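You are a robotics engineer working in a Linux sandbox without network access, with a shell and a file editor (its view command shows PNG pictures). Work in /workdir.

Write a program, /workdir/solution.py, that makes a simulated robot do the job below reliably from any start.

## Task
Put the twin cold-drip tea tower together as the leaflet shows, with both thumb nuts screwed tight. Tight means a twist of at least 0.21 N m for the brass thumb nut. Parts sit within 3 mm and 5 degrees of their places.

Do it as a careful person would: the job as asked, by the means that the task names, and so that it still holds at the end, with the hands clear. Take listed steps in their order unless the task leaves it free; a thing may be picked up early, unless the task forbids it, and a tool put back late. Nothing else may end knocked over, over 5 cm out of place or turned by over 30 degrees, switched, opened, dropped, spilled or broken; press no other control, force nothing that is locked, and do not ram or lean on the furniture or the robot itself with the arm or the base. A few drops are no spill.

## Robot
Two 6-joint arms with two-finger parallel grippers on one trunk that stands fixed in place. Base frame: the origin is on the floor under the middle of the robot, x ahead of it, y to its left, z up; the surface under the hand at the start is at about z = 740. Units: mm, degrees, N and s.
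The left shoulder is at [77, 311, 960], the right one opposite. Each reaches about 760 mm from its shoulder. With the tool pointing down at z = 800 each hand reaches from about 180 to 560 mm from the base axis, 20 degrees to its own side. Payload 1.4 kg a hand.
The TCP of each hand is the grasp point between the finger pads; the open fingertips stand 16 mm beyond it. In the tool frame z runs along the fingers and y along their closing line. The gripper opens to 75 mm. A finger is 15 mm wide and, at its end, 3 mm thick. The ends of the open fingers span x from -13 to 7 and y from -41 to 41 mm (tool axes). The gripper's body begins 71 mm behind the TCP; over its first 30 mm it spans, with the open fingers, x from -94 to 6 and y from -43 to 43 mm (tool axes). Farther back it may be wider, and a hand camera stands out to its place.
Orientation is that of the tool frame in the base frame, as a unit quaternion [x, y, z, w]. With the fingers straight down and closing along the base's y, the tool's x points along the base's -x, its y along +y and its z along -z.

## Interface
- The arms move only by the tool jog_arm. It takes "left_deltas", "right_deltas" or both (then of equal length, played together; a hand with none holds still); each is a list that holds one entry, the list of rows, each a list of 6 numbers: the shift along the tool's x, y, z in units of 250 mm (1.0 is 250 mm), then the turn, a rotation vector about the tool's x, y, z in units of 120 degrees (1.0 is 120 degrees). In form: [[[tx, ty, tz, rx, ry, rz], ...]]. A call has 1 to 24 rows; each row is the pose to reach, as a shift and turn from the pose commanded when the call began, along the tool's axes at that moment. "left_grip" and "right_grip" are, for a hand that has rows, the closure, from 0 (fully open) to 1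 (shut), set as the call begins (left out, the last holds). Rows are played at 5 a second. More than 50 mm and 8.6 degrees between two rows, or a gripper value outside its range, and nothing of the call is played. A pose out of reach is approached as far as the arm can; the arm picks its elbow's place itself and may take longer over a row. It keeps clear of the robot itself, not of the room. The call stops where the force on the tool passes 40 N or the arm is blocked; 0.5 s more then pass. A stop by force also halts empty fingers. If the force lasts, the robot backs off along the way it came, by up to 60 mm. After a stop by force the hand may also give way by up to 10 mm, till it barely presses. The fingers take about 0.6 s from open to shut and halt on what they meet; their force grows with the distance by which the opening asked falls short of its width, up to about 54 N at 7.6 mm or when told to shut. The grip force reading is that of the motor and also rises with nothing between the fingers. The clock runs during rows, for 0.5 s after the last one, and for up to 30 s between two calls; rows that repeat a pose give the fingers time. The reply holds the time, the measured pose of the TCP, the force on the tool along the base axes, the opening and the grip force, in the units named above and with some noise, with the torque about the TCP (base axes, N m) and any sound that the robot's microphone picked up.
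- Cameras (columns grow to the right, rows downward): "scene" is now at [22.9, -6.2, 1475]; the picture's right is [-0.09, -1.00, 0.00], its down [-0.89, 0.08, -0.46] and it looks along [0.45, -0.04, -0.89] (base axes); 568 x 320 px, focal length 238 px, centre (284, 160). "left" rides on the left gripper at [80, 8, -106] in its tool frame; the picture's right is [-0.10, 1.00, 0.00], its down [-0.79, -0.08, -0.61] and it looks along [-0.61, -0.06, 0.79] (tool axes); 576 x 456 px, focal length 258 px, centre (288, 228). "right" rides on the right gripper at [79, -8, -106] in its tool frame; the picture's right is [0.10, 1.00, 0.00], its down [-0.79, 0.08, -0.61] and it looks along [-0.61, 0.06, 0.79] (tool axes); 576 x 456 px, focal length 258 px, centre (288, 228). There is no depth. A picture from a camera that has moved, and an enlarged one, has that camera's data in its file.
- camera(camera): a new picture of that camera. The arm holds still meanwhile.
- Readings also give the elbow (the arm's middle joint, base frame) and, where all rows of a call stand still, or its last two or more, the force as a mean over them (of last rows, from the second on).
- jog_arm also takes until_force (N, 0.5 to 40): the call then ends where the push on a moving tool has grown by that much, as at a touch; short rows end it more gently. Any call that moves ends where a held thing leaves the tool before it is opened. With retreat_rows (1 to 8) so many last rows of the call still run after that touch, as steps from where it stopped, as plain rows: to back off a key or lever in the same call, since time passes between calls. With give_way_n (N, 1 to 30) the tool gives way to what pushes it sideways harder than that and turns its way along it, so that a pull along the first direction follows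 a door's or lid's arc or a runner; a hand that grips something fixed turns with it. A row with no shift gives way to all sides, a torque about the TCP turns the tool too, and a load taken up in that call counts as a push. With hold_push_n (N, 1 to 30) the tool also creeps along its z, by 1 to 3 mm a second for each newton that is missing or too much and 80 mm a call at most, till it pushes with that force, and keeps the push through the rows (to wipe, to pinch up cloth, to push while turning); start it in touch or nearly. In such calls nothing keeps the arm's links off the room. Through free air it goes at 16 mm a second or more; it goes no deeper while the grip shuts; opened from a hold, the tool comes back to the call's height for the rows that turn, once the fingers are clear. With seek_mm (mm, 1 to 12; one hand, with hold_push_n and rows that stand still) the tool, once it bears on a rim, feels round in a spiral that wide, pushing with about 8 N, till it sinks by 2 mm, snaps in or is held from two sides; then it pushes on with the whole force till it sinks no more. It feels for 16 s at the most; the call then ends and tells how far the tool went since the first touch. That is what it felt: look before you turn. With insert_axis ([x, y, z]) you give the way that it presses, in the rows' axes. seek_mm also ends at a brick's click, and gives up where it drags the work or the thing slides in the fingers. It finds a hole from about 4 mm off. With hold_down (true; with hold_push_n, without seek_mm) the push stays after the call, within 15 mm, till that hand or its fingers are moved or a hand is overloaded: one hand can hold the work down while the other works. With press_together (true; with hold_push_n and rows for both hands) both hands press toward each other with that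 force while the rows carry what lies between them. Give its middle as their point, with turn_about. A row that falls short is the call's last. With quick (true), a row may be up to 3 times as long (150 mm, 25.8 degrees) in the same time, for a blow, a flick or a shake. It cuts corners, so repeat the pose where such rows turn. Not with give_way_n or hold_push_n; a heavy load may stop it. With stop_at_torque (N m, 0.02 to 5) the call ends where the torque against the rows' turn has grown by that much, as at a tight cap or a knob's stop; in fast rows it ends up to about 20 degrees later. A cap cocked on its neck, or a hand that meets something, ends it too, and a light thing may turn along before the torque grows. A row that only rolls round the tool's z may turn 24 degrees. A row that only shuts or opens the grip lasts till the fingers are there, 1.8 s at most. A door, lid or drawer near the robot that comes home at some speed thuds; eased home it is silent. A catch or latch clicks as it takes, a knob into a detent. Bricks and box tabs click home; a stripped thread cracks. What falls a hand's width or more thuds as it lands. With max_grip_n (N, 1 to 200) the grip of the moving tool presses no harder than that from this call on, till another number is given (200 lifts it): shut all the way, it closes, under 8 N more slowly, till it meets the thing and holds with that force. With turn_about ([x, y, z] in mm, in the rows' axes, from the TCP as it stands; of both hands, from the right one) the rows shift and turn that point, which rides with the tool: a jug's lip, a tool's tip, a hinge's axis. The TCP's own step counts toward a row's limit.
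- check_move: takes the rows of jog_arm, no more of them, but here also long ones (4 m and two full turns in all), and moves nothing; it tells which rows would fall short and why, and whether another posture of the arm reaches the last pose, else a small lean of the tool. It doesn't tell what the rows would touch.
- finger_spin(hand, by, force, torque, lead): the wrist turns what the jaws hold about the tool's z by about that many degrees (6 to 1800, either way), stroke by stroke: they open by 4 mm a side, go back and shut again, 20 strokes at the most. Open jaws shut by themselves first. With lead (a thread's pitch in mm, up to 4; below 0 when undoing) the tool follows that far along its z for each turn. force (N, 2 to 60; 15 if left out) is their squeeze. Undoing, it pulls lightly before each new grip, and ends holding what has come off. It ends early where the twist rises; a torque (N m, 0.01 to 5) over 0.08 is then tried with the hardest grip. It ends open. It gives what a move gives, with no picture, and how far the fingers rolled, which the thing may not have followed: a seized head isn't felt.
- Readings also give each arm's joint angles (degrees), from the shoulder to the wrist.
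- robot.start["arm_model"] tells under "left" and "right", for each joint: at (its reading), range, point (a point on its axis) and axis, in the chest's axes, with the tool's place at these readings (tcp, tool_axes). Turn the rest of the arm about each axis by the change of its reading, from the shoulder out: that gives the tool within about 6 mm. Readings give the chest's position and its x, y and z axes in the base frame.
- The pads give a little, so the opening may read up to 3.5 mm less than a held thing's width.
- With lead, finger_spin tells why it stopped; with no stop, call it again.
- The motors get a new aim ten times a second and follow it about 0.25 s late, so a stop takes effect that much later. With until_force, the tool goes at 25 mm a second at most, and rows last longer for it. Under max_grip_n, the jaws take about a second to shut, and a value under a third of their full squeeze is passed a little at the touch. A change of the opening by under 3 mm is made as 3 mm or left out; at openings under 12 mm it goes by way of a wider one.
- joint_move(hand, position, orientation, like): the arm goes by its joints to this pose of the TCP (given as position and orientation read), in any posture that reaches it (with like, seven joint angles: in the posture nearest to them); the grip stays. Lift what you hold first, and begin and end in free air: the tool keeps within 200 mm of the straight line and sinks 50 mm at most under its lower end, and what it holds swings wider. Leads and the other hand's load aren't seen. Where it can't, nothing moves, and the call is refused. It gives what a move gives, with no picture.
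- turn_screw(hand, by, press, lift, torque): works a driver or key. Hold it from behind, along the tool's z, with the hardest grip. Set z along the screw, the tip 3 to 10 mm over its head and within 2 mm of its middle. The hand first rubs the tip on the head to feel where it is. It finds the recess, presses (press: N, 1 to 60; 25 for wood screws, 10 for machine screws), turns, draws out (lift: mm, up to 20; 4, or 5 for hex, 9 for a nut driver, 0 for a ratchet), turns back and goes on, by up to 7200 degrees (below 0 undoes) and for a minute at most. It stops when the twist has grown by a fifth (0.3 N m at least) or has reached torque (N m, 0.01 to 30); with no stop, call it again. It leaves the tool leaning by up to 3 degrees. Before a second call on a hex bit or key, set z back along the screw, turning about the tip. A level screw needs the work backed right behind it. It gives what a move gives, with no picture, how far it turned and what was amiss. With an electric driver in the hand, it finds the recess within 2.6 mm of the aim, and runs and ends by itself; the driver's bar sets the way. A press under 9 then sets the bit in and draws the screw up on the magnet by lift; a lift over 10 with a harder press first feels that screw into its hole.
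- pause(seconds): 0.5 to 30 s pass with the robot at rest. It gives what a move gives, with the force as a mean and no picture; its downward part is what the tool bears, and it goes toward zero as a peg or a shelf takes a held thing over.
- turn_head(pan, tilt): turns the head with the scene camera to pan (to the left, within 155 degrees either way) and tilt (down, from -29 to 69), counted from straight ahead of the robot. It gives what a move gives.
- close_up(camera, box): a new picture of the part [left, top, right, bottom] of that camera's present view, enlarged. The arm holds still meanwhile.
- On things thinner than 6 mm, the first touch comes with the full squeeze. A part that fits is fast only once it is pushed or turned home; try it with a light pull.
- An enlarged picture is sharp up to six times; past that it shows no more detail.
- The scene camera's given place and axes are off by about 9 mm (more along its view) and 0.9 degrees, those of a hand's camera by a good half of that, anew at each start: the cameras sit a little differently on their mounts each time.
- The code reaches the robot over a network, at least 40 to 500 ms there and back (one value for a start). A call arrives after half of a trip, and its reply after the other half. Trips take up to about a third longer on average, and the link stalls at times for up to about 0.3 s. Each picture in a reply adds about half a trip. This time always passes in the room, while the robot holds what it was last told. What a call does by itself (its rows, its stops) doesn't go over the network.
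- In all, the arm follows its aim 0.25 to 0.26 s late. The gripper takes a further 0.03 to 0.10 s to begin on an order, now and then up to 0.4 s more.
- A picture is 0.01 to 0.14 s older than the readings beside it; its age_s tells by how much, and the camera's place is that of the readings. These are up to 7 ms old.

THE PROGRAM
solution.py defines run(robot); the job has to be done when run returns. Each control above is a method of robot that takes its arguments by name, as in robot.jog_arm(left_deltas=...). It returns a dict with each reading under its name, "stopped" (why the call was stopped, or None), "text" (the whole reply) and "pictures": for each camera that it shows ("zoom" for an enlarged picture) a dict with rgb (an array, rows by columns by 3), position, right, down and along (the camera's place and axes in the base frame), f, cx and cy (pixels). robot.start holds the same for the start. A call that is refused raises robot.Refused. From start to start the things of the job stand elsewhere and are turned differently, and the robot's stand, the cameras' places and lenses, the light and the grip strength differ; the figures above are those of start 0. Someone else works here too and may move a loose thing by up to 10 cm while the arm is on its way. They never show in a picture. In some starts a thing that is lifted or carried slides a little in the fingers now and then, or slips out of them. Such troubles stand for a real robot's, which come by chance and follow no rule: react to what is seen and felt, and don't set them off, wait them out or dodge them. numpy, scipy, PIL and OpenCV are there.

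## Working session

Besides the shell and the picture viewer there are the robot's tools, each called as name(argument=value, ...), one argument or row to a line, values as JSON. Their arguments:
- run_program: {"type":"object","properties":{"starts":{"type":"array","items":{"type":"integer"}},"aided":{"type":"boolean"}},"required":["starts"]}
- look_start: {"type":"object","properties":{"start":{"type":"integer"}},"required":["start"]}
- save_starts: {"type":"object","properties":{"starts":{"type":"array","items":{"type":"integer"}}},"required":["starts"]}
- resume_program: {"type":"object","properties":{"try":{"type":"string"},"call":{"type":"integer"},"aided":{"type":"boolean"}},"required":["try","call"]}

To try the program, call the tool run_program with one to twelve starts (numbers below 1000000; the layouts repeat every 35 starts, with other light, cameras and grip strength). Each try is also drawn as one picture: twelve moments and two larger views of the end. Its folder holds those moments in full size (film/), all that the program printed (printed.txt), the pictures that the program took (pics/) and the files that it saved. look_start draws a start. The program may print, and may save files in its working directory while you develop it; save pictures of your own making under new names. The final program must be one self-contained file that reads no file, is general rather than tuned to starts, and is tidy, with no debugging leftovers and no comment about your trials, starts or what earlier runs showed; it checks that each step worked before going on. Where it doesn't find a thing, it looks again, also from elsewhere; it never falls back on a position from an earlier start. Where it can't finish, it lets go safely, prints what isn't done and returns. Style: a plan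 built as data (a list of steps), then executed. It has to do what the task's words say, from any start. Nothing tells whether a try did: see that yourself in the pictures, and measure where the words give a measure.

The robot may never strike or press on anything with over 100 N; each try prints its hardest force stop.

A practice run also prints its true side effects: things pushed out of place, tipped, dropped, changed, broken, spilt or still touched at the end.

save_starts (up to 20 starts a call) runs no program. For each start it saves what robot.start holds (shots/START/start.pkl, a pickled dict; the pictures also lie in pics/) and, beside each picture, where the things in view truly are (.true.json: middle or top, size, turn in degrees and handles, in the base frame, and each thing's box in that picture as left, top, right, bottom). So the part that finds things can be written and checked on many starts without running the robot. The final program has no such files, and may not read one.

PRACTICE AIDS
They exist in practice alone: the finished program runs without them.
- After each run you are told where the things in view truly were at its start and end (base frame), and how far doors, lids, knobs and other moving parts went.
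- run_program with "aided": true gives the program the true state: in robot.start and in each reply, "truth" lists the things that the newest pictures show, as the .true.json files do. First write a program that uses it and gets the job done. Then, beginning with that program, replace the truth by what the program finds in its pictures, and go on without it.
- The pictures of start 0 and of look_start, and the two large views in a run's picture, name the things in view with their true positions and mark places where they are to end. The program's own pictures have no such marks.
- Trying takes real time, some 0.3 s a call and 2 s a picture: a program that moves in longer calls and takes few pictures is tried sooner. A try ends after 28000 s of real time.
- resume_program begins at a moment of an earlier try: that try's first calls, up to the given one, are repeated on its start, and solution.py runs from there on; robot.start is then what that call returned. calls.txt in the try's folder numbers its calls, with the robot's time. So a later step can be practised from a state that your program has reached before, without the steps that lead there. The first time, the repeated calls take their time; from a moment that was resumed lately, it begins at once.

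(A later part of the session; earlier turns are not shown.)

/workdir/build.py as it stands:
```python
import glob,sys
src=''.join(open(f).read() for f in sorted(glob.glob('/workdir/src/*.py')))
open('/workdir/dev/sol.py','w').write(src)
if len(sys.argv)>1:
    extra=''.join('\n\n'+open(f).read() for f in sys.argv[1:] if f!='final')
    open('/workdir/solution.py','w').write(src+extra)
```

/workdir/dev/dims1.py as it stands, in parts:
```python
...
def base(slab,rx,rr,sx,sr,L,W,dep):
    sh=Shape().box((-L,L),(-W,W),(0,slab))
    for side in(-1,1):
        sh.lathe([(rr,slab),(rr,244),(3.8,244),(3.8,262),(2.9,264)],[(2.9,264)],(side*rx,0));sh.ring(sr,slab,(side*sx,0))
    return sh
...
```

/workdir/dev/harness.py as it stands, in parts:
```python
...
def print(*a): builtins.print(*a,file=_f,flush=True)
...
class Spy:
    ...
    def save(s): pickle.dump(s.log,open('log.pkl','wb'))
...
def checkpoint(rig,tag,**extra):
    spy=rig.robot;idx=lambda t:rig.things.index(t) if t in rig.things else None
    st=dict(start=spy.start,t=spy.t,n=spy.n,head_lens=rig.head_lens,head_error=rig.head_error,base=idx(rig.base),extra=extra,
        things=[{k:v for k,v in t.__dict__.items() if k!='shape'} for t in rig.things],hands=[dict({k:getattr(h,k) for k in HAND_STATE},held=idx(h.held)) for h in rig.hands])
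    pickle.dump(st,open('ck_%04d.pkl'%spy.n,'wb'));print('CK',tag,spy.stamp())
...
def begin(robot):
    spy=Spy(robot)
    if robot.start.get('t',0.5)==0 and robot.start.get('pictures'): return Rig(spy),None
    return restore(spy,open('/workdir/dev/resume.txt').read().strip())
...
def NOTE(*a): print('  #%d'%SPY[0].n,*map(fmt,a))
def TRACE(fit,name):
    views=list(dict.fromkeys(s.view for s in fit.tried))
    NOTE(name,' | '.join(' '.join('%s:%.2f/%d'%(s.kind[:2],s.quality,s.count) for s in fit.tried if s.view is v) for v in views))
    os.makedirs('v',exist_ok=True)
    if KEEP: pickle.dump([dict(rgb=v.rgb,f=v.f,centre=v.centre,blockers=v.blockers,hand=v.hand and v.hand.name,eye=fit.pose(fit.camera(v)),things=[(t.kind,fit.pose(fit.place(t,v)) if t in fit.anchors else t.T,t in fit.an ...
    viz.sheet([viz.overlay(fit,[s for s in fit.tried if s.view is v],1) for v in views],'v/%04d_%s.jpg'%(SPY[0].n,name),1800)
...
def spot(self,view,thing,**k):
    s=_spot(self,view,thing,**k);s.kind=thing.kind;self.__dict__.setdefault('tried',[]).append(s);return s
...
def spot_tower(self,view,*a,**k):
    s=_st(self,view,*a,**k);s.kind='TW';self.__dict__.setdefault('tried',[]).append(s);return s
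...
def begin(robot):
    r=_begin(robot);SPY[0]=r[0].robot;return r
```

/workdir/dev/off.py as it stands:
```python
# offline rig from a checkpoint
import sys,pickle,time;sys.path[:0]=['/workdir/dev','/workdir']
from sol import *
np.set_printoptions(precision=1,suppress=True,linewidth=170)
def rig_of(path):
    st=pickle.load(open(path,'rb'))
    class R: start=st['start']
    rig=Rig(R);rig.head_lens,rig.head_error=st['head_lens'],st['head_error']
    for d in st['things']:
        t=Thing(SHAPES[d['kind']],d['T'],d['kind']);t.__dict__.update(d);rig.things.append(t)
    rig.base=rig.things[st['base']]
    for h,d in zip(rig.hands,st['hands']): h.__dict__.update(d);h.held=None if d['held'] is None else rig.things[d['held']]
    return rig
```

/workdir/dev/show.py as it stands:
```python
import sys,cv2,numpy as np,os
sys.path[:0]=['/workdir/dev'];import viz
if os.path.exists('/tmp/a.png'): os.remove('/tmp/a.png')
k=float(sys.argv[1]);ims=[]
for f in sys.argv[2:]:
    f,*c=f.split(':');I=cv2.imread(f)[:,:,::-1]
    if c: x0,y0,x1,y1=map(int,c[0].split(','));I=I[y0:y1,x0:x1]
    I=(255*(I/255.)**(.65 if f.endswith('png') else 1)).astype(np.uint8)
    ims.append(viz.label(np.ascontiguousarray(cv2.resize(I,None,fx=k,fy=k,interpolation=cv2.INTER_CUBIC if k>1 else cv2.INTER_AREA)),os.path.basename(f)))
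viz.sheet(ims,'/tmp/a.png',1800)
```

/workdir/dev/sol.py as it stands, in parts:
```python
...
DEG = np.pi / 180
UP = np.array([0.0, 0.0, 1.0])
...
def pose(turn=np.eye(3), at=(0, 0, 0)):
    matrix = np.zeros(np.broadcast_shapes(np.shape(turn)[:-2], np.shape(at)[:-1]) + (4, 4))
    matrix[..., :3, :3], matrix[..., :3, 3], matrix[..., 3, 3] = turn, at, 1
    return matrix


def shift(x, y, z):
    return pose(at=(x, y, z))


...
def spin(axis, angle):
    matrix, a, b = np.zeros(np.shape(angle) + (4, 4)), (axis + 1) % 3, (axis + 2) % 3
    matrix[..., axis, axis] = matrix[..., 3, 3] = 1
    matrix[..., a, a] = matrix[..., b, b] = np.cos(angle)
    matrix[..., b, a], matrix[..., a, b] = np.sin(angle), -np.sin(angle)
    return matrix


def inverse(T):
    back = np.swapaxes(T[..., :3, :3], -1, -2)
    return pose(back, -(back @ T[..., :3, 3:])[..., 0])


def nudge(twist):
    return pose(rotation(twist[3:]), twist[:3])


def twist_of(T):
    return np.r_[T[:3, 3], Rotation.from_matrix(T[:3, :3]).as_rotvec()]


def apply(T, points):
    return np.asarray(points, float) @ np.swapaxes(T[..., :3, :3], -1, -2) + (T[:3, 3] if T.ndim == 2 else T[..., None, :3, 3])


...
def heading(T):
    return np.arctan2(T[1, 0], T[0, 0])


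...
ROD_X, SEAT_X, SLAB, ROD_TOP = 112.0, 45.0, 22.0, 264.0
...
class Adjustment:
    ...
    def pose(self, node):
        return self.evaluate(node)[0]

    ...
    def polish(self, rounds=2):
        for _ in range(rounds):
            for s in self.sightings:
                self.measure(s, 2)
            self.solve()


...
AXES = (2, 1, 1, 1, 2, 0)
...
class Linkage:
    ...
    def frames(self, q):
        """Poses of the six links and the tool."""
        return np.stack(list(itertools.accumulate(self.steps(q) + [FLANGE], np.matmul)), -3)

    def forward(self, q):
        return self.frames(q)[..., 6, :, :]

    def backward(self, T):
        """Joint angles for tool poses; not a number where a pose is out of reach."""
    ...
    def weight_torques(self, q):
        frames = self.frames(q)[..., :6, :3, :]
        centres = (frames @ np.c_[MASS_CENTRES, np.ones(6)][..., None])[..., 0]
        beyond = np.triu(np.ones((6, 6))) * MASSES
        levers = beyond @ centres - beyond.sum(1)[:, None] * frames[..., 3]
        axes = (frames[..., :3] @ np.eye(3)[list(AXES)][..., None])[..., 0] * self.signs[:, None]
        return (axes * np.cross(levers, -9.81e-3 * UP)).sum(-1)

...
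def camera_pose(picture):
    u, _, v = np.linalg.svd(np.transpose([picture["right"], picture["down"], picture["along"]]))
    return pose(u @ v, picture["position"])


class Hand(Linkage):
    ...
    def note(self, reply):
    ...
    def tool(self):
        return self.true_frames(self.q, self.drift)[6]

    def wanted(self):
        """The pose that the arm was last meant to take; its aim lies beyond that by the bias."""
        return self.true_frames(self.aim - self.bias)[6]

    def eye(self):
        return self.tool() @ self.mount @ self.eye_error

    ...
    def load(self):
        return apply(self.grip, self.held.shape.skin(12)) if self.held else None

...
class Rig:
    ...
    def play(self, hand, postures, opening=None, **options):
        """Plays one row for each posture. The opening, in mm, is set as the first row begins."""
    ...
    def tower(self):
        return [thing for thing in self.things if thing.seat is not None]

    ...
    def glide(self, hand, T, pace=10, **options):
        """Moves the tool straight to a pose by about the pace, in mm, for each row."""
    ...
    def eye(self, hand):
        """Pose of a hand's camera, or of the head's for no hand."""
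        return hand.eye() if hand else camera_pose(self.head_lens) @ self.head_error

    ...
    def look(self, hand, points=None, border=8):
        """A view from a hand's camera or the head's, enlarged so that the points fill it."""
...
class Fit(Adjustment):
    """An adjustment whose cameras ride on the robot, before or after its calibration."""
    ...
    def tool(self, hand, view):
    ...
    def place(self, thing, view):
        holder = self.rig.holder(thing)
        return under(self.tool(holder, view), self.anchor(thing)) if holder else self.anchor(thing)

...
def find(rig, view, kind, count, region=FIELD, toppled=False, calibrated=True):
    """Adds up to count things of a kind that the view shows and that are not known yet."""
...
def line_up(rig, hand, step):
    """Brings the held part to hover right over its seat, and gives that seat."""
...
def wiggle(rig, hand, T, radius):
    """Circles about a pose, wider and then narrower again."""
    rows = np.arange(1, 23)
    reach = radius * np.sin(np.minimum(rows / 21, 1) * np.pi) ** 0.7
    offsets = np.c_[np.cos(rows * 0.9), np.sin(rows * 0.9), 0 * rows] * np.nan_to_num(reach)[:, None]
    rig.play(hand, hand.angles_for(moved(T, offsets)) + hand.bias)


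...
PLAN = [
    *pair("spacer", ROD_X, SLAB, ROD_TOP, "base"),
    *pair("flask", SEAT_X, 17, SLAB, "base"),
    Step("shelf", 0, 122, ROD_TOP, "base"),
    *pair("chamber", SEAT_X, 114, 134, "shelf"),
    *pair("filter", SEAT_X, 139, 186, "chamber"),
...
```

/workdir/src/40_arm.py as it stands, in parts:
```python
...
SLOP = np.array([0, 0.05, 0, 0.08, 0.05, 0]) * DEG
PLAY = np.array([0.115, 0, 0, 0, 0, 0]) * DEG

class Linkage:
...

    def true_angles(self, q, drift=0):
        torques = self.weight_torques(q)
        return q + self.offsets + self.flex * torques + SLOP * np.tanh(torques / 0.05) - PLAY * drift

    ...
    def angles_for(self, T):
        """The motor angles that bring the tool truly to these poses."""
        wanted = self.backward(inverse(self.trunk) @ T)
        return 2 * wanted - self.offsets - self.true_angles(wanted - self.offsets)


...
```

View /tmp/a.png

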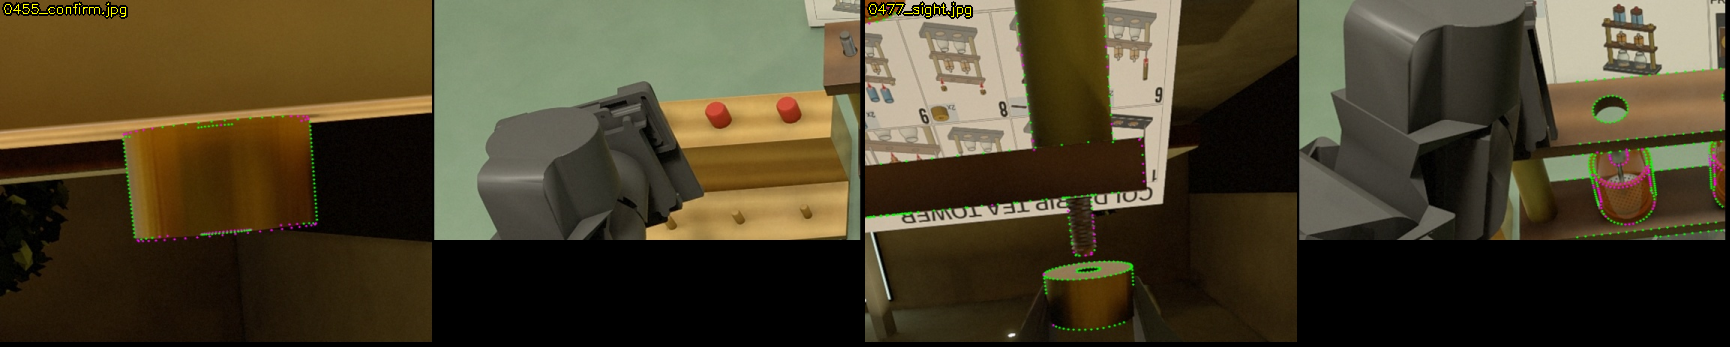

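```bash
cd /workdir && cat > dev/x6.py <<'E'
def run(robot):
    rig,extra=begin(robot);spy=rig.robot
    try:
        hand=rig.hands[0];nut=hand.held;seat=extra['seat'];step=PLAN[13]
        def log(tag):
            r=spy.log[-1][2];N=inverse(seat)@hand.tool()@hand.grip
            NOTE(tag,N[:3,3],np.degrees(N[:2,2]),np.degrees(heading(N)),r['left_contact_force'],r['left_moment'],r['left_width'],r['text'][r['text'].find('head pan'):].split('\n')[1:])
        def measure():
            fit=Fit(rig,3);v=rig.look(hand,apply(seat,np.array([(0,0,0)])+40*np.vstack([np.eye(3),-np.eye(3)])));fit.spot(v,nut,least=.3);fit.spot_tower(v);fit.polish(1);TRACE(fit,'nut')
            N=inverse(seat)@fit.pose(fit.place(nut,v));NOTE('   seen',N[:3,3],np.degrees(N[:2,2]));return N
        T0=inverse(seat)@hand.wanted();z0=(T0@hand.grip)[2,3]
        at=lambda a,z:seat@shift(0,0,z-z0)@spin(2,a*DEG)@T0
        for z in (19,16,13,10): rig.glide(hand,at(0,z),2);log('z%d'%z)
        measure()
        wiggle(rig,hand,at(0,10),2.5);log('wiggled');measure()
        for a in range(-15,-106,-15): rig.glide(hand,at(a,10),14);log('a%d'%a)
        N=measure();z=N[2,3]
        rig.glide(hand,at(-105,z+8),3);log('pull');measure()
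        rig.glide(hand,at(-105,z-2),3);log('back');checkpoint(rig,'first stroke',seat=seat,T0=T0,z0=z0,z=z)
    except Exception: print(traceback.format_exc())
    finally: spy.save()
E
echo /workdir/runs/020_start17/ck_0477.pkl > dev/resume.txt && python3 build.py dev/harness.py dev/x6.py
```

```text
(no output)
```

resume_program(
  try="020_start17",
  call=477,
)

```text
start 17: the program ran to its end; ended at 927 s after 13 calls; force stops 0; side effects: drip nut1 is still touched; picture: runs/021_start17/film.png
truly, at the start (base frame, mm): slate tower base middle [458.0, 9.0, 872.0], turned -87.0 degrees; walnut shelf middle [279.0, 335.0, 758.0], turned -81.0 degrees; walnut shelf middle [368.0, 349.0, 758.0], turned -81.0 degrees; bamboo spacer middle [462.0, 391.0, 798.0], turned -89.0 degrees; bamboo spacer middle [464.0, 271.0, 798.0], turned -89.0 degrees; glass flask middle [311.0, -123.0, 779.0], turned -149.0 degrees; amber leaf chamber middle [684.0, -355.0, 776.0], turned 83.0 degrees; steel filter middle [435.0, -189.0, 774.0], turned -118.0 degrees; blue water tank middle [284.0, -16.0, 786.0], turned 26.0 degrees; walnut lid middle [337.0, -256.0, 749.0], turned -81.0 degrees; bamboo spacer middle [463.0, 331.0, 798.0], turned -89.0 degrees; bamboo spacer middle [465.0, 211.0, 798.0], turned -89.0 degrees; glass flask middle [594.0, -12.0, 779.0], turned -35.0 degrees; amber leaf chamber middle [257.0, -434.0, 776.0], turned -13.0 degrees; steel filter middle [302.0, -513.0, 774.0], turned 22.0 degrees; blue water tank middle [634.0, -264.0, 786.0], turned 72.0 degrees
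truly, at the end (base frame, mm): slate tower base middle [458.0, 9.0, 872.0], turned -87.0 degrees; walnut shelf middle [459.0, 9.0, 980.0], turned -87.0 degrees; walnut shelf middle [459.0, 9.0, 868.0], turned -87.0 degrees; bamboo spacer middle [452.0, 121.0, 924.0], turned -131.0 degrees; bamboo spacer middle [452.0, 121.0, 812.0], turned -116.0 degrees; glass flask middle [462.0, -36.0, 796.0], turned -146.0 degrees; amber leaf chamber middle [457.0, 55.0, 890.0], turned 104.0 degrees; blue water tank middle [284.0, -16.0, 786.0], turned 26.0 degrees; walnut lid middle [337.0, -256.0, 749.0], turned -81.0 degrees; bamboo spacer middle [465.0, -103.0, 924.0], turned -161.0 degrees; bamboo spacer middle [464.0, -102.0, 812.0], turned -147.0 degrees; glass flask middle [455.0, 53.0, 796.0], turned -22.0 degrees; amber leaf chamber middle [462.0, -36.0, 890.0], turned 49.0 degrees; blue water tank middle [634.0, -264.0, 786.0], turned 72.0 degrees; walnut lid middle [403.0, -560.0, 749.0], turned -44.0 degrees; brass thumb nut middle [522.0, 392.0, 828.0], turned -89.0 degrees
```

```bash
cd /workdir && cut -c1-190 runs/021_start17/out.txt; python3 dev/show.py 0.75 $(ls runs/021_start17/v/*.jpg)
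```

```text
  #478 z19 [-0.29 -0.73 21.26] [0.25 0.11] 0.20 [0.1 -0.1 1.1] [0.05 0.08 -0.08] 28.00 []
  #479 z16 [-0.77 -0.99 21.3] [0.55 0.68] 0.41 [1.2 -0.6 2.3] [0.12 0.15 -0.06] 28.00 []
  #480 z13 [-1.23 -2.53 21.02] [0.81 1.16] 0.37 [1.0 -0.5 2.0] [0.07 0.13 -0.07] 28.00 []
  #481 z10 [-1.36 -3.16 20.95] [1.2 1.56] 0.51 [-0.4 -0.1 2.3] [0.09 0.15 -0.04] 28.00 []
  #482 nut nu:0.90/88 TW:0.76/89
  #482    seen [-1.92 -3.21 16.55] [1.05 1.58]
  #483 wiggled [-2.36 -4.55 21.17] [1.33 1.98] 0.69 [-0.4 -0.4 2.3] [0.08 0.05 0.0] 28.00 []
  #484 nut nu:0.89/89 TW:0.77/87
  #484    seen [-2.83 -4.15 16.73] [1.19 2.0]
  #485 a-15 [-4.71 -4.04 21.56] [1.25 2.19] -14.73 [5.1 -4.4 3.1] [0.05 0.16 0.14] 28.00 []
  #486 a-30 [-6.46 -3.58 21.54] [1.33 2.09] -30.41 [6.1 -1.1 1.7] [-0.02 0.15 -0.02] 28.00 []
  #487 a-45 [-4.91 -2.21 21.14] [1.35 2.3] -44.97 [-2.0 -1.4 0.4] [-0.06 -0.05 -0.03] 28.00 []
  #488 a-60 [-5.73 -1.62 20.92] [1.02 2.16] -60.61 [-0.4 -0.4 0.8] [0.03 0.01 0.04] 28.00 []
  #489 a-75 [-6.45 -0.23 20.74] [1.0 2.16] -75.69 [-2.6 -0.8 1.1] [-0.02 0.02 0.02] 28.00 []
  #490 a-90 [-6.81 0.98 20.79] [1.45 1.68] -91.04 [-3.2 -1.3 1.2] [-0.04 0.0 0.03] 28.00 []
Traceback (most recent call last):
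  File "solution.py", line 1651, in run
    for a in range(-15,-106,-15): rig.glide(hand,at(a,10),14);log('a%d'%a)
                                  ~~~~~~~~~^^^^^^^^^^^^^^^^^^
  File "solution.py", line 902, in glide
    raise Trouble(f"a straight move is out of the {hand.name} arm's reach")
<run_path>.Trouble: a straight move is out of the left arm's reach
```

View /tmp/a.png

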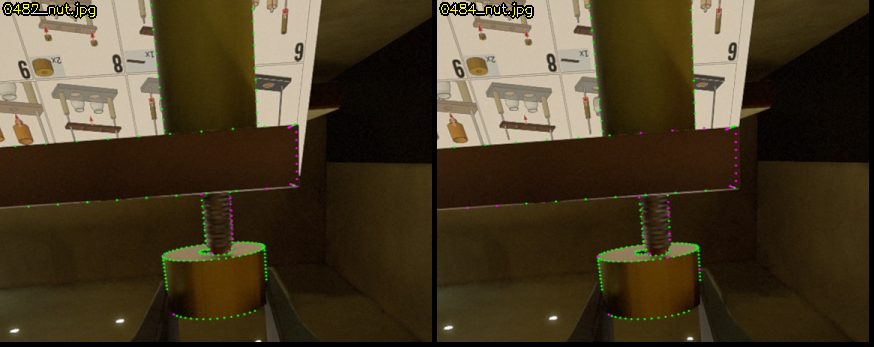

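```bash
cd /workdir && cat > /tmp/t.py <<'E'
import sys;sys.path[:0]=['/workdir/dev']
from off import *
np.set_printoptions(precision=2)
rig=rig_of('/workdir/runs/020_start17/ck_0477.pkl');h=rig.hands[0];B=rig.base.T@shift(ROD_X,0,246)
st=pickle.load(open('/workdir/runs/020_start17/ck_0477.pkl','rb'));print('seat arm',twist_of(inverse(B)@st['extra']['seat'])/[1,1,1,DEG,DEG,DEG])
for run,n0,ns in(('020',449,(463,469,477)),('021',477,(482,484))):
  L=pickle.load(open(f'/workdir/runs/{run}_start17/log.pkl','rb'))
  for n in ns:
    import glob
    d=pickle.load(open(glob.glob(f'/workdir/runs/{run}_start17/v/{n:04d}*.pkl')[0],'rb'))[0]
    k=n-n0
    while 'left_position' not in L[k][2]: k-=1
    h.note(L[k][2]);E=h.eye();nut=[T for kk,T,a in d['things'] if kk=='nut' and a][0]
    zoom=[r['pictures']['zoom'] for _,kw,r in L[k:n-n0+1] if kw.get('camera')=='left'][0]
    G=camera_pose(zoom)
    print(n,'q',h.q/DEG,'eye kin',apply(inverse(B),E[:3,3]),'fit',apply(inverse(B),d['eye'][:3,3]),'rot',twist_of(inverse(E)@d['eye'])[3:]/DEG,'nut in cam',(inverse(d['eye'])@nut)[:3,3],'given-mount',twist_of(inverse(h.forward(h.q)@h.mount)@G)/[1,1,1,DEG,DEG,DEG],h.weight_torques(h.q))
for t in rig.tower(): print(t.kind,twist_of(inverse(rig.base.T@t.seat)@t.T)[:5]/[1,1,1,DEG,DEG])
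E
python3 /tmp/t.py; python3 dev/show.py 2 $(ls runs/020_start17/pics/*zoom.png | tail -2 | head -1):150,200,450,456 $(ls runs/021_start17/pics/*zoom.png | tail -2 | head -1):150,200,450,456
```

```text
seat arm [ 0.01 -0.51  1.41 -0.16  0.11  0.05]
463 q [ 37.02  -4.54 122.44  -1.85 127.57  16.95] eye kin [ 10.51 129.44   7.1 ] fit [ 10.49 130.15   6.38] rot [ 0.12 -0.05  0.11] nut in cam [ -1.97 -19.29 130.  ] given-mount [-0.11  0.26 -0.01 -0.05  0.05  0.05] [ 0.    5.81  6.48  1.43 -0.18 -0.  ]
469 q [ 37.67  -4.54 124.53  -5.82 128.5   17.27] eye kin [  6.01 128.72   0.68] fit [  6.08 129.    -0.3 ] rot [ 0.1  -0.16  0.21] nut in cam [ -1.99 -19.31 130.16] given-mount [ 0.1  -0.09  0.29 -0.06 -0.05  0.12] [ 0.    5.78  6.46  1.45 -0.18  0.  ]
477 q [ 37.65  -4.9  125.02  -6.43 128.36  16.85] eye kin [  7.1  129.03   0.68] fit [  7.25 129.6    0.16] rot [ 0.13 -0.03  0.18] nut in cam [ -2.   -19.36 130.45] given-mount [ 0.17  0.59  0.18 -0.03  0.07  0.09] [ 0.    5.73  6.46  1.46 -0.17  0.  ]
482 q [ 37.81  -4.37 126.7  -10.62 129.07  17.04] eye kin [  3.37 125.23  -5.55] fit [  3.3  125.17  -6.16] rot [-0.05 -0.14  0.14] nut in cam [ -2.22 -22.43 129.23] given-mount [ 0.24 -0.03  0.11 -0.12 -0.06  0.07] [ 0.    5.78  6.42  1.47 -0.16  0.  ]
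484 q [ 37.91  -4.03 126.71 -11.41 129.4   16.99] eye kin [  1.88 123.65  -6.26] fit [  1.94 124.09  -6.81] rot [-0.01 -0.15  0.12] nut in cam [ -2.23 -22.44 129.25] given-mount [ 0.45 -0.22 -0.   -0.07 -0.02  0.1 ] [ 0.    5.82  6.42  1.47 -0.16  0.  ]
base [0. 0. 0. 0. 0.]
spacer [-0. -0.  0.  0.  0.]
spacer [ 0. -0.  0.  0.  0.]
spacer [-0. -0.  0.  0.  0.]
spacer [ 0. -0.  0.  0.  0.]
shelf [-0.26 -0.51 -0.12  0.2  -0.03]
shelf [0. 0. 0. 0. 0.]
chamber [0. 0. 0. 0. 0.]
chamber [-0.  0.  0.  0.  0.]
filter [0. 0. 0. 0. 0.]
filter [-0.  0.  0.  0.  0.]
flask [-0.  0.  0.  0.  0.]
flask [0. 0. 0. 0. 0.]
```

View /tmp/a.png

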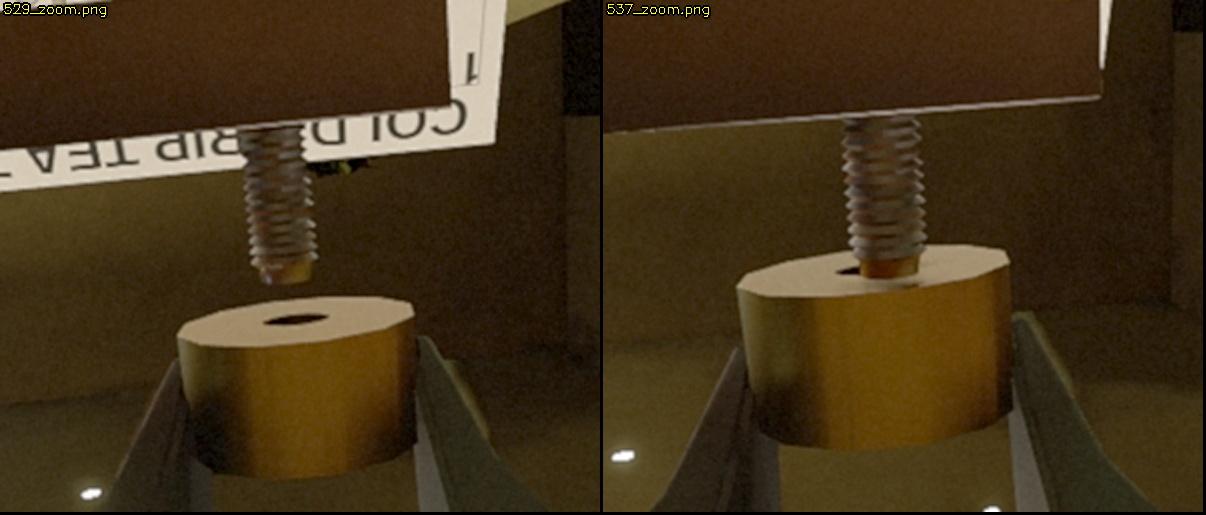

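```bash
cd /workdir && cat > dev/stiff.py <<'E'
from off import *
np.set_printoptions(precision=2)
def jac(h,q):
    F=h.frames(q);ax=np.array([F[j,:3,AXES[j]]*h.signs[j] for j in range(6)])
    return np.vstack([np.cross(ax,F[6,:3,3]-F[:6,:3,3]).T/1000,ax.T])
E=[];Tq=[];G=[];D=[]
for ck,run in(('runs/015_start17/ck_0212.pkl','017'),('runs/019_start17/ck_0449.pkl','020'),('runs/020_start17/ck_0477.pkl','021')):
    rig=rig_of('/workdir/'+ck)
    for n,kw,r in pickle.load(open(f'/workdir/runs/{run}_start17/log.pkl','rb')):
        if n!='jog_arm': continue
        h=rig.hands['right_deltas' in kw];row=np.array(kw[h.name+'_deltas'][0][-1]);h.aim=h.backward(h.forward(h.aim)@nudge(np.r_[row[:3]*250,row[3:]*120*DEG]));h.note(r)
        rows=np.array(kw[h.name+'_deltas'][0])
        if len(rows)>1 and np.abs(rows[-1]-rows[-2]).max()<1e-6:
            E.append((h.aim-h.q)/DEG);Tq.append(jac(h,h.q).T@np.r_[r[h.name+'_contact_force'],r[h.name+'_moment']]);G.append(h.weight_torques(h.q))
E,Tq,G=map(np.array,(E,Tq,G));print(len(E))
for j in range(6):
    A=np.c_[E[:,j],G[:,j],np.ones(len(E))];c=np.linalg.lstsq(A,Tq[:,j],rcond=None)[0];print(j,c,'res',np.std(Tq[:,j]-A@c).round(3),'e pct',np.percentile(E[:,j],[5,25,50,75,95]))
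E
python3 dev/stiff.py
```

```text
123
0 [-0.74  0.    0.06] res 0.36 e pct [-0.14  0.01  0.11  0.17  0.31]
1 [-0.57 -0.01 -0.03] res 0.535 e pct [-0.63 -0.13  0.18  0.34  0.71]
2 [-1.05 -0.03  0.02] res 0.794 e pct [-0.49 -0.2   0.03  0.26  0.57]
3 [-0.01 -0.13  0.06] res 0.548 e pct [-1.42 -0.9  -0.47 -0.09  0.77]
4 [-0.03 -0.12 -0.02] res 0.139 e pct [-0.26  0.03  0.17  0.37  0.6 ]
5 [-0.04  0.   -0.01] res 0.067 e pct [-0.35  0.01  0.14  0.27  0.5 ]
```

```bash
cd /workdir && cat >> dev/stiff.py <<'E'
for e,t in zip(E,Tq):
    if abs(e[3])>1.3 or abs(e[4])>.7 or abs(e[1:3]).max()>.9: print(e,t)
E
python3 dev/stiff.py | tail -n +8
```

```text
[ 0.23  0.13  0.21 -0.75  0.89 -0.04] [-1.99  1.31  2.89  2.03  0.37 -0.4 ]
[ 0.18  0.04  0.37 -0.87  0.75  0.  ] [-0.11 -0.33 -0.06  0.11  0.08 -0.04]
[ 0.11  0.71  1.14 -1.75  0.56  0.55] [ 0.88 -1.92 -1.71 -0.53 -0.1   0.04]
[ 0.15  0.03 -1.16  1.05  0.58  0.53] [-0.07  0.8   0.52  0.04 -0.15 -0.01]
[ 0.09 -0.92 -0.45 -0.17  0.16  0.07] [-0.43  0.87  0.44  0.08  0.19 -0.04]
[ 0.09  0.11  0.28 -1.39  0.23  0.11] [ 0.28  0.02 -0.06 -0.03 -0.08  0.01]
[ 0.08  0.86  0.69 -1.42  0.3   0.14] [-0.21 -1.71 -1.2  -0.3   0.05 -0.02]
[ 0.02  0.29  0.64 -1.49  0.07  0.12] [-0.21 -0.38 -0.3  -0.14  0.05 -0.07]
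[ 0.03  1.16  0.57 -1.18  0.07  0.01] [-0.16 -1.37 -0.45 -0.13  0.05 -0.01]
[ 0.5   0.71  0.13 -2.03  0.48  1.09] [ 0.17 -0.1   0.37  0.11 -0.27  0.05]
[-0.01  1.18  0.37 -1.1   0.06  0.35] [ 0.31 -1.83 -0.67 -0.16 -0.14  0.05]
[ 0.27  0.18  1.12 -1.42  0.15  0.27] [ 0.16 -2.35 -2.45 -0.9   0.05 -0.02]
[ 0.19 -0.11  0.2  -1.31  0.4   0.05] [-0.03 -0.09 -0.06  0.    0.   -0.05]
[ 0.4  -0.08  0.39 -1.43  0.5   0.14] [-0.02  0.77  1.36  0.64  0.02 -0.06]
[ 0.2   0.03  0.21 -1.73  0.45  0.16] [ 0.25 -0.1  -0.28 -0.14 -0.11 -0.01]
[ 0.24 -0.05  0.25 -1.32  0.43  0.26] [ 0.35  0.19  0.26  0.17 -0.14 -0.03]
[-0.14  0.71 -0.49  1.76  0.1  -0.65] [ 0.94 -0.33  0.06  0.02 -0.43  0.11]
[-0.1   0.67 -0.1   1.24  0.8  -0.51] [ 0.19 -0.32 -0.25 -0.08 -0.08  0.03]
[-0.24  1.1  -0.43  1.52  0.95 -0.92] [ 0.76 -0.57  0.11  0.21 -0.46  0.15]
[-0.14  0.93  0.13 -0.17  1.88  0.06] [ 1.05 -0.66  0.21  0.42 -0.51  0.15]
```

```bash
cd /workdir && cat > dev/fric.py <<'E'
from off import *
np.set_printoptions(precision=2)
def samples(ck,run):
    rig=rig_of('/workdir/'+ck);out=[];n0=int(ck[-8:-4])
    L=pickle.load(open(f'/workdir/runs/{run}/log.pkl','rb'))
    if L[0][2].get('t')==0: L=L[n0:]
    for n,kw,r in L[1:]:
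        if n!='jog_arm': continue
        h=rig.hands['right_deltas' in kw];rows=np.array(kw[h.name+'_deltas'][0]);A=h.forward(h.aim)
        Q=np.vstack([h.aim,h.backward(np.array([A@nudge(np.r_[w[:3]*250,w[3:]*120*DEG]) for w in rows]))]);q0=h.q;h.aim=Q[-1];h.note(r)
        if len(rows)<24 and len(rows)>5 and np.abs(Q[-1]-Q[-2]).max()<4*DEG:
            d=Q[-1]-Q[-6];hop=len(rows)==9 and np.abs(Q[-1]-Q[-2]).max()<1e-6
            out.append(np.r_[(h.aim-h.q)/DEG,d/DEG,h.weight_torques(h.q),hop,h.side,r[h.name+'_finger_force']>5])
    return np.array(out)
S=np.vstack([samples('runs/015_start17/ck_0212.pkl','017_start17'),samples('runs/015_start17/ck_0060.pkl','015_start17')]);print(S.shape)
for side in(1,-1):
  for hop in(1,0):
    for j in range(6):
        s=S[(S[:,18]==hop)&(S[:,19]==side)&(abs(S[:,6+j])>.8)];g=np.sign(s[:,6+j])
        A=np.c_[g,s[:,12+j]];c=np.linalg.lstsq(A,s[:,j],rcond=None)[0];print('side',side,'hop',hop,'J',j+1,len(s),c,'res %.2f'%np.std(s[:,j]-A@c),' + %s'%np.percentile(s[g>0,j],[20,50,80]) if (g>0).any() else '',' - %s'%np.percentile(s[g<0,j],[20,50,80]) if (g<0).any() else '')
E
python3 dev/fric.py
```

```text
(180, 21)
side 1 hop 1 J 1 55 [0.19 0.  ] res 0.10  + [0.15 0.17 0.31]  - [-0.23 -0.06 -0.02]
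side 1 hop 1 J 2 66 [ 0.4  -0.02] res 0.14  + [0.09 0.2  0.34]  - [-0.69 -0.57 -0.5 ]
side 1 hop 1 J 3 72 [ 0.16 -0.02] res 0.32  + [-0.21  0.09  0.31]  - [-0.33 -0.25 -0.21]
side 1 hop 1 J 4 72 [ 0.41 -0.17] res 0.37  + [0.34 0.34 0.34]  - [-0.93 -0.6  -0.28]
side 1 hop 1 J 5 55 [ 0.33 -0.24] res 0.20  + [0.14 0.34 0.52]  - [-0.38 -0.23 -0.05]
side 1 hop 1 J 6 55 [0.28 0.  ] res 0.16  + [0.15 0.29 0.41]  - [-0.37 -0.34 -0.09]
side 1 hop 0 J 1 16 [0.19 0.  ] res 0.09  + [0.21 0.27 0.41]  - [-0.15 -0.05  0.02]
side 1 hop 0 J 2 38 [ 0.39 -0.01] res 0.22  + [0.03 0.27 0.43]  - [-0.61 -0.47 -0.38]
side 1 hop 0 J 3 40 [ 0.19 -0.01] res 0.34  + [-0.09  0.14  0.35]  - [-0.45 -0.24 -0.06]
side 1 hop 0 J 4 42 [ 0.3  -0.15] res 0.38  + [-0.14  0.14  0.58]  - [-0.76 -0.47 -0.12]
side 1 hop 0 J 5 16 [ 0.2  -0.35] res 0.21  + [0.2  0.37 0.49]  - [-0.28 -0.16 -0.05]
side 1 hop 0 J 6 17 [0.24 0.  ] res 0.11  + [0.27 0.35 0.4 ]  - [-0.29 -0.21 -0.17]
side -1 hop 1 J 1 36 [0.13 0.  ] res 0.11  + [0.05 0.13 0.19]  - [-0.37 -0.37 -0.37]
side -1 hop 1 J 2 37 [ 0.39 -0.01] res 0.14  + [0.23 0.3  0.43] 
side -1 hop 1 J 3 37 [ 0.29 -0.02] res 0.21  + [-0.01  0.17  0.28]  - [-0.49 -0.39 -0.18]
side -1 hop 1 J 4 37 [ 0.47 -0.19] res 0.40  + [0.05 0.05 0.05]  - [-0.98 -0.76 -0.44]
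side -1 hop 1 J 5 36 [ 0.24 -0.16] res 0.20  + [0.07 0.21 0.37]  - [-0.26 -0.26 -0.26]
side -1 hop 1 J 6 36 [0.27 0.  ] res 0.22  + [0.12 0.24 0.39]  - [-0.8 -0.8 -0.8]
side -1 hop 0 J 1 12 [0.18 0.  ] res 0.18  + [0.15 0.2  0.41]  - [-0.26 -0.17  0.12]
side -1 hop 0 J 2 23 [0.38 0.  ] res 0.36  + [0.08 0.31 0.67]  - [-0.38 -0.31 -0.2 ]
side -1 hop 0 J 3 23 [ 0.29 -0.02] res 0.30  + [-0.05  0.28  0.4 ]  - [-0.41 -0.33 -0.3 ]
side -1 hop 0 J 4 25 [ 0.45 -0.31] res 0.57  + [-0.22  0.07  0.34]  - [-1.12 -0.77 -0.42]
side -1 hop 0 J 5 8 [ 0.32 -0.03] res 0.28  + [0.03 0.19 0.69]  - [-0.43 -0.23 -0.16]
side -1 hop 0 J 6 11 [ 0.15 -0.  ] res 0.36  + [-0.01  0.26  0.32]  - [-0.27 -0.1   0.  ]
```

```bash
cd /workdir && python3 - <<'E'
import sys;sys.path[:0]=['dev'];from ed import sub
sub('40_arm.py','''PLAY = np''','''STIFFNESS = np.array([80, 80, 80, 10, 10, 10.0])
PLAY = np''','''    def true_angles(self''','''    def strain(self, q, force, moment=(0, 0, 0)):
        """How far the joints have to be aimed beyond their angles for the tool to exert a force and a moment (N m)."""
        frames = self.frames(q)
        axes = (frames[..., :6, :3, :3] @ np.eye(3)[list(AXES)][..., None])[..., 0] * self.signs[:, None]
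        levers = (frames[..., 6:, :3, 3] - frames[..., :6, :3, 3]) / 1000
        return (axes * (np.cross(levers, force) + moment)).sum(-1) / STIFFNESS

    def true_angles(self''')
E
cat > dev/x6.py <<'E'
def run(robot):
    rig,extra=begin(robot);spy=rig.robot
    try:
        hand=rig.hands[0];nut=hand.held;step=PLAN[13];seat=line_up(rig,hand,step)
        def log(tag):
            r=spy.log[-1][2];N=inverse(seat)@hand.tool()@hand.grip
            NOTE(tag,N[:3,3],np.degrees(N[:2,2]),np.degrees(heading(N)),r['left_contact_force'],r['left_moment'],r['left_width'],r['text'][r['text'].find('head pan'):].split('\n')[1:])
        def measure():
            fit=Fit(rig,3);v=rig.look(hand,apply(seat,np.array([(0,0,0)])+40*np.vstack([np.eye(3),-np.eye(3)])));fit.spot(v,nut,least=.3);fit.spot_tower(v);fit.polish(1);TRACE(fit,'nut')
            N=inverse(rig.base.T@shift(step.x,0,step.z))@fit.pose(fit.place(nut,v));NOTE('   seen',N[:3,3],np.degrees(N[:2,2]));return N
        T0=inverse(seat)@hand.wanted();z0=(T0@hand.grip)[2,3];log('hover')
        at=lambda a,z,x=0,y=0:seat@shift(x,y,z-z0)@spin(2,a*DEG)@T0
        def go(Ts,F):
            q=hand.angles_for(np.array(Ts));rig.play(hand,q+hand.bias+hand.strain(q,-UP)*np.broadcast_to(F,len(q))[:,None])
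        go([at(0,z) for z in(22,21,20,19,18,17,16,16)],0);log('down');measure()
        go([at(0,16)]*5,[1,2,2.5,2.5,2.5]);log('pressed');measure()
        for k in range(1,13): go([at(0,16,*(2.5*np.array([np.cos(k*1.05),np.sin(k*1.05)])))],2.5);log('circle')
        go([at(0,16)]*2,2.5);measure()
        for a in range(-15,-91,-15): go([at(a+10,16),at(a+5,16),at(a,16)],2.5);log('a%d'%a)
        N=measure()
        go([at(-90,16)]*5,[1,-1,-2,-2,-2]);log('pull');measure()
        go([at(-90,16)]*4,[-1,0,1,1]);log('back');checkpoint(rig,'first stroke',seat=seat,T0=T0,z0=z0)
    except Exception: print(traceback.format_exc())
    finally: spy.save()
E
python3 build.py dev/harness.py dev/x6.py
```

```text
(no output)
```

resume_program(
  try="020_start17",
  call=477,
)

```text
start 17: the program ran to its end; ended at 922 s after 10 calls; force stops 0; side effects: drip nut1 is still touched; picture: runs/022_start17/film.png
truly, at the start (base frame, mm): slate tower base middle [458.0, 9.0, 872.0], turned -87.0 degrees; walnut shelf middle [279.0, 335.0, 758.0], turned -81.0 degrees; walnut shelf middle [368.0, 349.0, 758.0], turned -81.0 degrees; bamboo spacer middle [462.0, 391.0, 798.0], turned -89.0 degrees; bamboo spacer middle [464.0, 271.0, 798.0], turned -89.0 degrees; glass flask middle [311.0, -123.0, 779.0], turned -149.0 degrees; amber leaf chamber middle [684.0, -355.0, 776.0], turned 83.0 degrees; steel filter middle [435.0, -189.0, 774.0], turned -118.0 degrees; blue water tank middle [284.0, -16.0, 786.0], turned 26.0 degrees; walnut lid middle [337.0, -256.0, 749.0], turned -81.0 degrees; bamboo spacer middle [463.0, 331.0, 798.0], turned -89.0 degrees; bamboo spacer middle [465.0, 211.0, 798.0], turned -89.0 degrees; glass flask middle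 [594.0, -12.0, 779.0], turned -35.0 degrees; amber leaf chamber middle [257.0, -434.0, 776.0], turned -13.0 degrees; steel filter middle [302.0, -513.0, 774.0], turned 22.0 degrees; blue water tank middle [634.0, -264.0, 786.0], turned 72.0 degrees
truly, at the end (base frame, mm): slate tower base middle [458.0, 9.0, 872.0], turned -87.0 degrees; walnut shelf middle [459.0, 9.0, 980.0], turned -87.0 degrees; walnut shelf middle [459.0, 9.0, 868.0], turned -87.0 degrees; bamboo spacer middle [452.0, 121.0, 924.0], turned -131.0 degrees; bamboo spacer middle [452.0, 121.0, 812.0], turned -116.0 degrees; glass flask middle [462.0, -36.0, 796.0], turned -146.0 degrees; amber leaf chamber middle [457.0, 55.0, 890.0], turned 104.0 degrees; blue water tank middle [284.0, -16.0, 786.0], turned 26.0 degrees; walnut lid middle [337.0, -256.0, 749.0], turned -81.0 degrees; bamboo spacer middle [465.0, -103.0, 924.0], turned -161.0 degrees; bamboo spacer middle [464.0, -102.0, 812.0], turned -147.0 degrees; glass flask middle [455.0, 53.0, 796.0], turned -22.0 degrees; amber leaf chamber middle [462.0, -36.0, 890.0], turned 49.0 degrees; steel filter middle [458.0, 56.0, 913.0], turned 69.0 degrees; blue water tank middle [634.0, -264.0, 786.0], turned 72.0 degrees; walnut lid middle [403.0, -560.0, 749.0], turned -44.0 degrees
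```

```bash
cd /workdir && cut -c1-190 runs/022_start17/out.txt; python3 dev/show.py 0.6 $(ls runs/022_start17/v/*nut.jpg)
```

```text
  #479 sight nu:0.91/96 TW:0.85/140 | nu:0.00/0 TW:0.72/341
  #479 doubt [0.78 1.11] grip change [3.39 -0.38 1.44 0.01 0.11 0.02] base [-0.01 -0.07 0.0 0.0 0.0 0.03]
  #487 sight nu:0.91/97 TW:0.78/135 | nu:0.00/0 TW:0.72/341
  #487 doubt [0.79 1.11] grip change [0.04 0.1 -0.37 -0.03 -0.1 0.07] base [-0.01 -0.06 0.0 0.0 0.0 0.03]
  #487 misses [[0.13 0.46 0.17] [0.04 0.21 0.17]]
Traceback (most recent call last):
  File "solution.py", line 1654, in run
    T0=inverse(seat)@hand.wanted();z0=(T0@hand.grip)[2,3];log('hover')
                                                          ~~~^^^^^^^^^
  File "solution.py", line 1650, in log
    NOTE(tag,N[:3,3],np.degrees(N[:2,2]),np.degrees(heading(N)),r['left_contact_force'],r['left_moment'],r['left_width'],r['text'][r['text'].find('head pan'):].split('\n')[1:])
                                                                ~^^^^^^^^^^^^^^^^^^^^^^
KeyError: 'left_contact_force'
ls: cannot access 'runs/022_start17/v/*nut.jpg': No such file or directory
Traceback (most recent call last):
  File "/workdir/dev/show.py", line 10, in <module>
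    viz.sheet(ims,'/tmp/a.png',1800)
    ~~~~~~~~~^^^^^^^^^^^^^^^^^^^^^^^
  File "/workdir/dev/viz.py", line 21, in sheet
    R=[np.hstack([np.pad(i,((0,max(j.shape[0] for j in r)-i.shape[0]+3),(0,3),(0,0))) for i in r]) for r in rows];w=max(r.shape[1] for r in R)
       ~~~~~~~~~^^^^^^^^^^^^^^^^^^^^^^^^^^^^^^^^^^^^^^^^^^^^^^^^^^^^^^^^^^^^^^^^^^^^^^^^^^^^^^^^^^
ValueError: need at least one array to concatenate
```

```bash
cd /workdir && sed -i "s/r=spy.log\[-1\]\[2\];N=/r=[l[2] for l in spy.log if 'left_contact_force' in l[2]][-1];N=/" dev/x6.py && python3 build.py dev/harness.py dev/x6.py
```

```text
(no output)
```

resume_program(
  try="020_start17",
  call=477,
)

```text
start 17: the program ran to its end; ended at 936 s after 33 calls; force stops 0; side effects: drip nut1 is still touched; picture: runs/023_start17/film.png
truly, at the start (base frame, mm): slate tower base middle [458.0, 9.0, 872.0], turned -87.0 degrees; walnut shelf middle [279.0, 335.0, 758.0], turned -81.0 degrees; walnut shelf middle [368.0, 349.0, 758.0], turned -81.0 degrees; bamboo spacer middle [462.0, 391.0, 798.0], turned -89.0 degrees; bamboo spacer middle [464.0, 271.0, 798.0], turned -89.0 degrees; glass flask middle [311.0, -123.0, 779.0], turned -149.0 degrees; amber leaf chamber middle [684.0, -355.0, 776.0], turned 83.0 degrees; steel filter middle [435.0, -189.0, 774.0], turned -118.0 degrees; blue water tank middle [284.0, -16.0, 786.0], turned 26.0 degrees; walnut lid middle [337.0, -256.0, 749.0], turned -81.0 degrees; bamboo spacer middle [463.0, 331.0, 798.0], turned -89.0 degrees; bamboo spacer middle [465.0, 211.0, 798.0], turned -89.0 degrees; glass flask middle [594.0, -12.0, 779.0], turned -35.0 degrees; amber leaf chamber middle [257.0, -434.0, 776.0], turned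 -13.0 degrees; steel filter middle [302.0, -513.0, 774.0], turned 22.0 degrees; blue water tank middle [634.0, -264.0, 786.0], turned 72.0 degrees
truly, at the end (base frame, mm): slate tower base middle [458.0, 9.0, 872.0], turned -87.0 degrees; walnut shelf middle [459.0, 9.0, 980.0], turned -87.0 degrees; walnut shelf middle [459.0, 9.0, 868.0], turned -87.0 degrees; bamboo spacer middle [452.0, 121.0, 924.0], turned -131.0 degrees; bamboo spacer middle [452.0, 121.0, 812.0], turned -116.0 degrees; glass flask middle [462.0, -36.0, 796.0], turned -146.0 degrees; amber leaf chamber middle [457.0, 55.0, 890.0], turned 104.0 degrees; blue water tank middle [284.0, -16.0, 786.0], turned 26.0 degrees; walnut lid middle [337.0, -256.0, 749.0], turned -81.0 degrees; bamboo spacer middle [465.0, -103.0, 924.0], turned -161.0 degrees; bamboo spacer middle [464.0, -102.0, 812.0], turned -147.0 degrees; glass flask middle [455.0, 53.0, 796.0], turned -22.0 degrees; amber leaf chamber middle [462.0, -36.0, 890.0], turned 49.0 degrees; steel filter middle [458.0, 56.0, 913.0], turned 69.0 degrees; blue water tank middle [634.0, -264.0, 786.0], turned 72.0 degrees; walnut lid middle [403.0, -560.0, 749.0], turned -44.0 degrees
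```

```bash
cd /workdir && cut -c1-190 runs/023_start17/out.txt; python3 dev/show.py 0.6 $(ls runs/023_start17/v/*nut.jpg)
```

```text
  #479 sight nu:0.91/96 TW:0.85/140 | nu:0.00/0 TW:0.72/341
  #479 doubt [0.78 1.11] grip change [3.39 -0.38 1.44 0.01 0.11 0.02] base [-0.0 -0.06 0.0 0.0 0.0 0.04]
  #482 sight nu:0.91/97 TW:0.76/135 | nu:0.00/0 TW:0.72/345
  #482 doubt [0.79 1.11] grip change [0.21 0.15 -0.13 -0.03 -0.08 0.07] base [0.04 -0.01 0.0 0.0 0.0 0.02]
  #482 misses [[0.3 0.67 0.19] [0.28 0.64 0.19]]
  #482 hover [0.59 -0.39 23.19] [-0.04 0.02] 0.16 [0.1 -0.1 0.3] [0.01 0.0 -0.05] 28.00 []
  #483 down [0.26 -0.43 17.31] [-0.06 0.12] 0.31 [-1.8 -0.6 4.3] [0.02 0.19 -0.07] 28.00 []
  #484 nut nu:0.91/95 TW:0.75/85
  #484    seen [-0.41 0.13 17.53] [-0.16 0.23]
  #485 pressed [0.93 0.77 15.94] [-0.32 0.03] 0.35 [0.5 -0.6 1.3] [0.0 -0.14 0.04] 28.00 []
  #486 nut nu:0.91/98 TW:0.75/68
  #486    seen [0.34 1.31 16.08] [-0.36 -0.09]
  #487 circle [1.3 1.99 7.3] [-0.72 -0.86] 0.20 [5.6 -3.6 -1.7] [0.08 0.06 0.14] 28.00 []
  #488 circle [0.0 2.39 6.97] [-0.69 -0.95] 0.04 [3.7 -0.2 0.3] [0.09 0.11 0.02] 28.00 []
  #489 circle [0.0 2.11 6.77] [-0.76 -1.01] -0.05 [-2.6 1.9 -0.1] [-0.08 -0.03 -0.01] 28.00 []
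  #490 circle [1.4 1.02 6.59] [-0.88 -0.95] 0.17 [-2.4 2.0 -0.8] [-0.12 -0.01 0.09] 28.00 []
  #491 circle [0.36 1.69 6.68] [-0.81 -0.95] 0.04 [-1.8 -0.3 0.8] [-0.11 0.02 0.11] 28.00 []
  #492 circle [0.52 1.69 6.87] [-0.72 -0.95] -0.03 [2.4 -2.1 -0.2] [0.1 -0.04 0.11] 28.00 []
  #493 circle [0.77 1.85 6.98] [-0.69 -0.95] 0.04 [2.7 -1.1 1.1] [0.13 0.03 0.01] 28.00 []
  #494 circle [-0.18 2.4 6.87] [-0.76 -0.95] -0.05 [0.5 2.9 -0.8] [0.0 -0.05 -0.08] 28.00 []
  #495 circle [-0.17 2.19 6.78] [-0.79 -0.95] 0.11 [-1.6 2.6 0.0] [-0.16 -0.06 -0.05] 28.00 []
  #496 circle [-0.69 2.35 6.67] [-0.88 -0.94] -0.06 [-0.7 1.3 -0.2] [-0.13 -0.07 0.03] 28.00 []
  #497 circle [0.48 2.09 6.88] [-0.81 -0.95] 0.04 [2.2 -3.1 1.5] [-0.12 -0.07 0.05] 28.00 []
  #498 circle [0.38 2.4 7.08] [-0.75 -0.95] 0.13 [5.5 -5.7 1.7] [0.13 0.01 0.11] 28.00 []
  #500 nut nu:0.92/94 TW:0.73/142
  #500    seen [0.16 1.03 7.11] [-0.47 -0.19]
  #501 a-15 [1.96 0.94 6.55] [-0.96 -1.04] -14.38 [5.3 -5.6 3.1] [0.12 0.22 0.11] 28.00 []
  #502 a-30 [0.86 1.85 6.41] [-1.2 -1.2] -29.16 [0.3 -0.2 1.2] [-0.02 -0.14 0.12] 28.00 []
  #503 a-45 [0.94 1.4 6.38] [-1.13 -0.66] -44.29 [0.2 -1.4 -0.3] [-0.06 -0.05 0.0] 28.00 []
  #504 a-60 [3.11 -0.66 6.17] [-1.2 -0.73] -58.79 [-8.2 -0.5 -2.1] [0.08 -0.27 0.15] 28.00 []
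  #505 a-75 [2.75 -0.7 6.4] [-1.31 -0.57] -73.66 [-5.4 0.1 -1.2] [0.14 -0.22 0.04] 28.00 []
  #506 a-90 [0.91 -0.69 6.21] [-2.0 -0.2] -89.42 [-6.8 -1.2 1.0] [0.02 -0.01 0.08] 28.00 []
  #507 nut nu:0.92/92 TW:0.72/198
  #507    seen [0.99 0.23 6.82] [-0.1 -0.37]
  #508 pull [-0.09 -0.36 7.74] [-1.66 -0.13] -89.66 [-1.9 0.9 -2.8] [0.09 -0.14 -0.05] 28.00 []
  #509 nut nu:0.89/89 TW:0.72/215
  #509    seen [-0.96 0.14 7.12] [-0.63 -0.54]
  #510 back [2.79 -1.59 6.56] [-1.88 -0.26] -89.53 [-3.3 0.0 -0.7] [-0.01 -0.18 0.06] 28.00 []
CK first stroke [#510 t936 real94]
```

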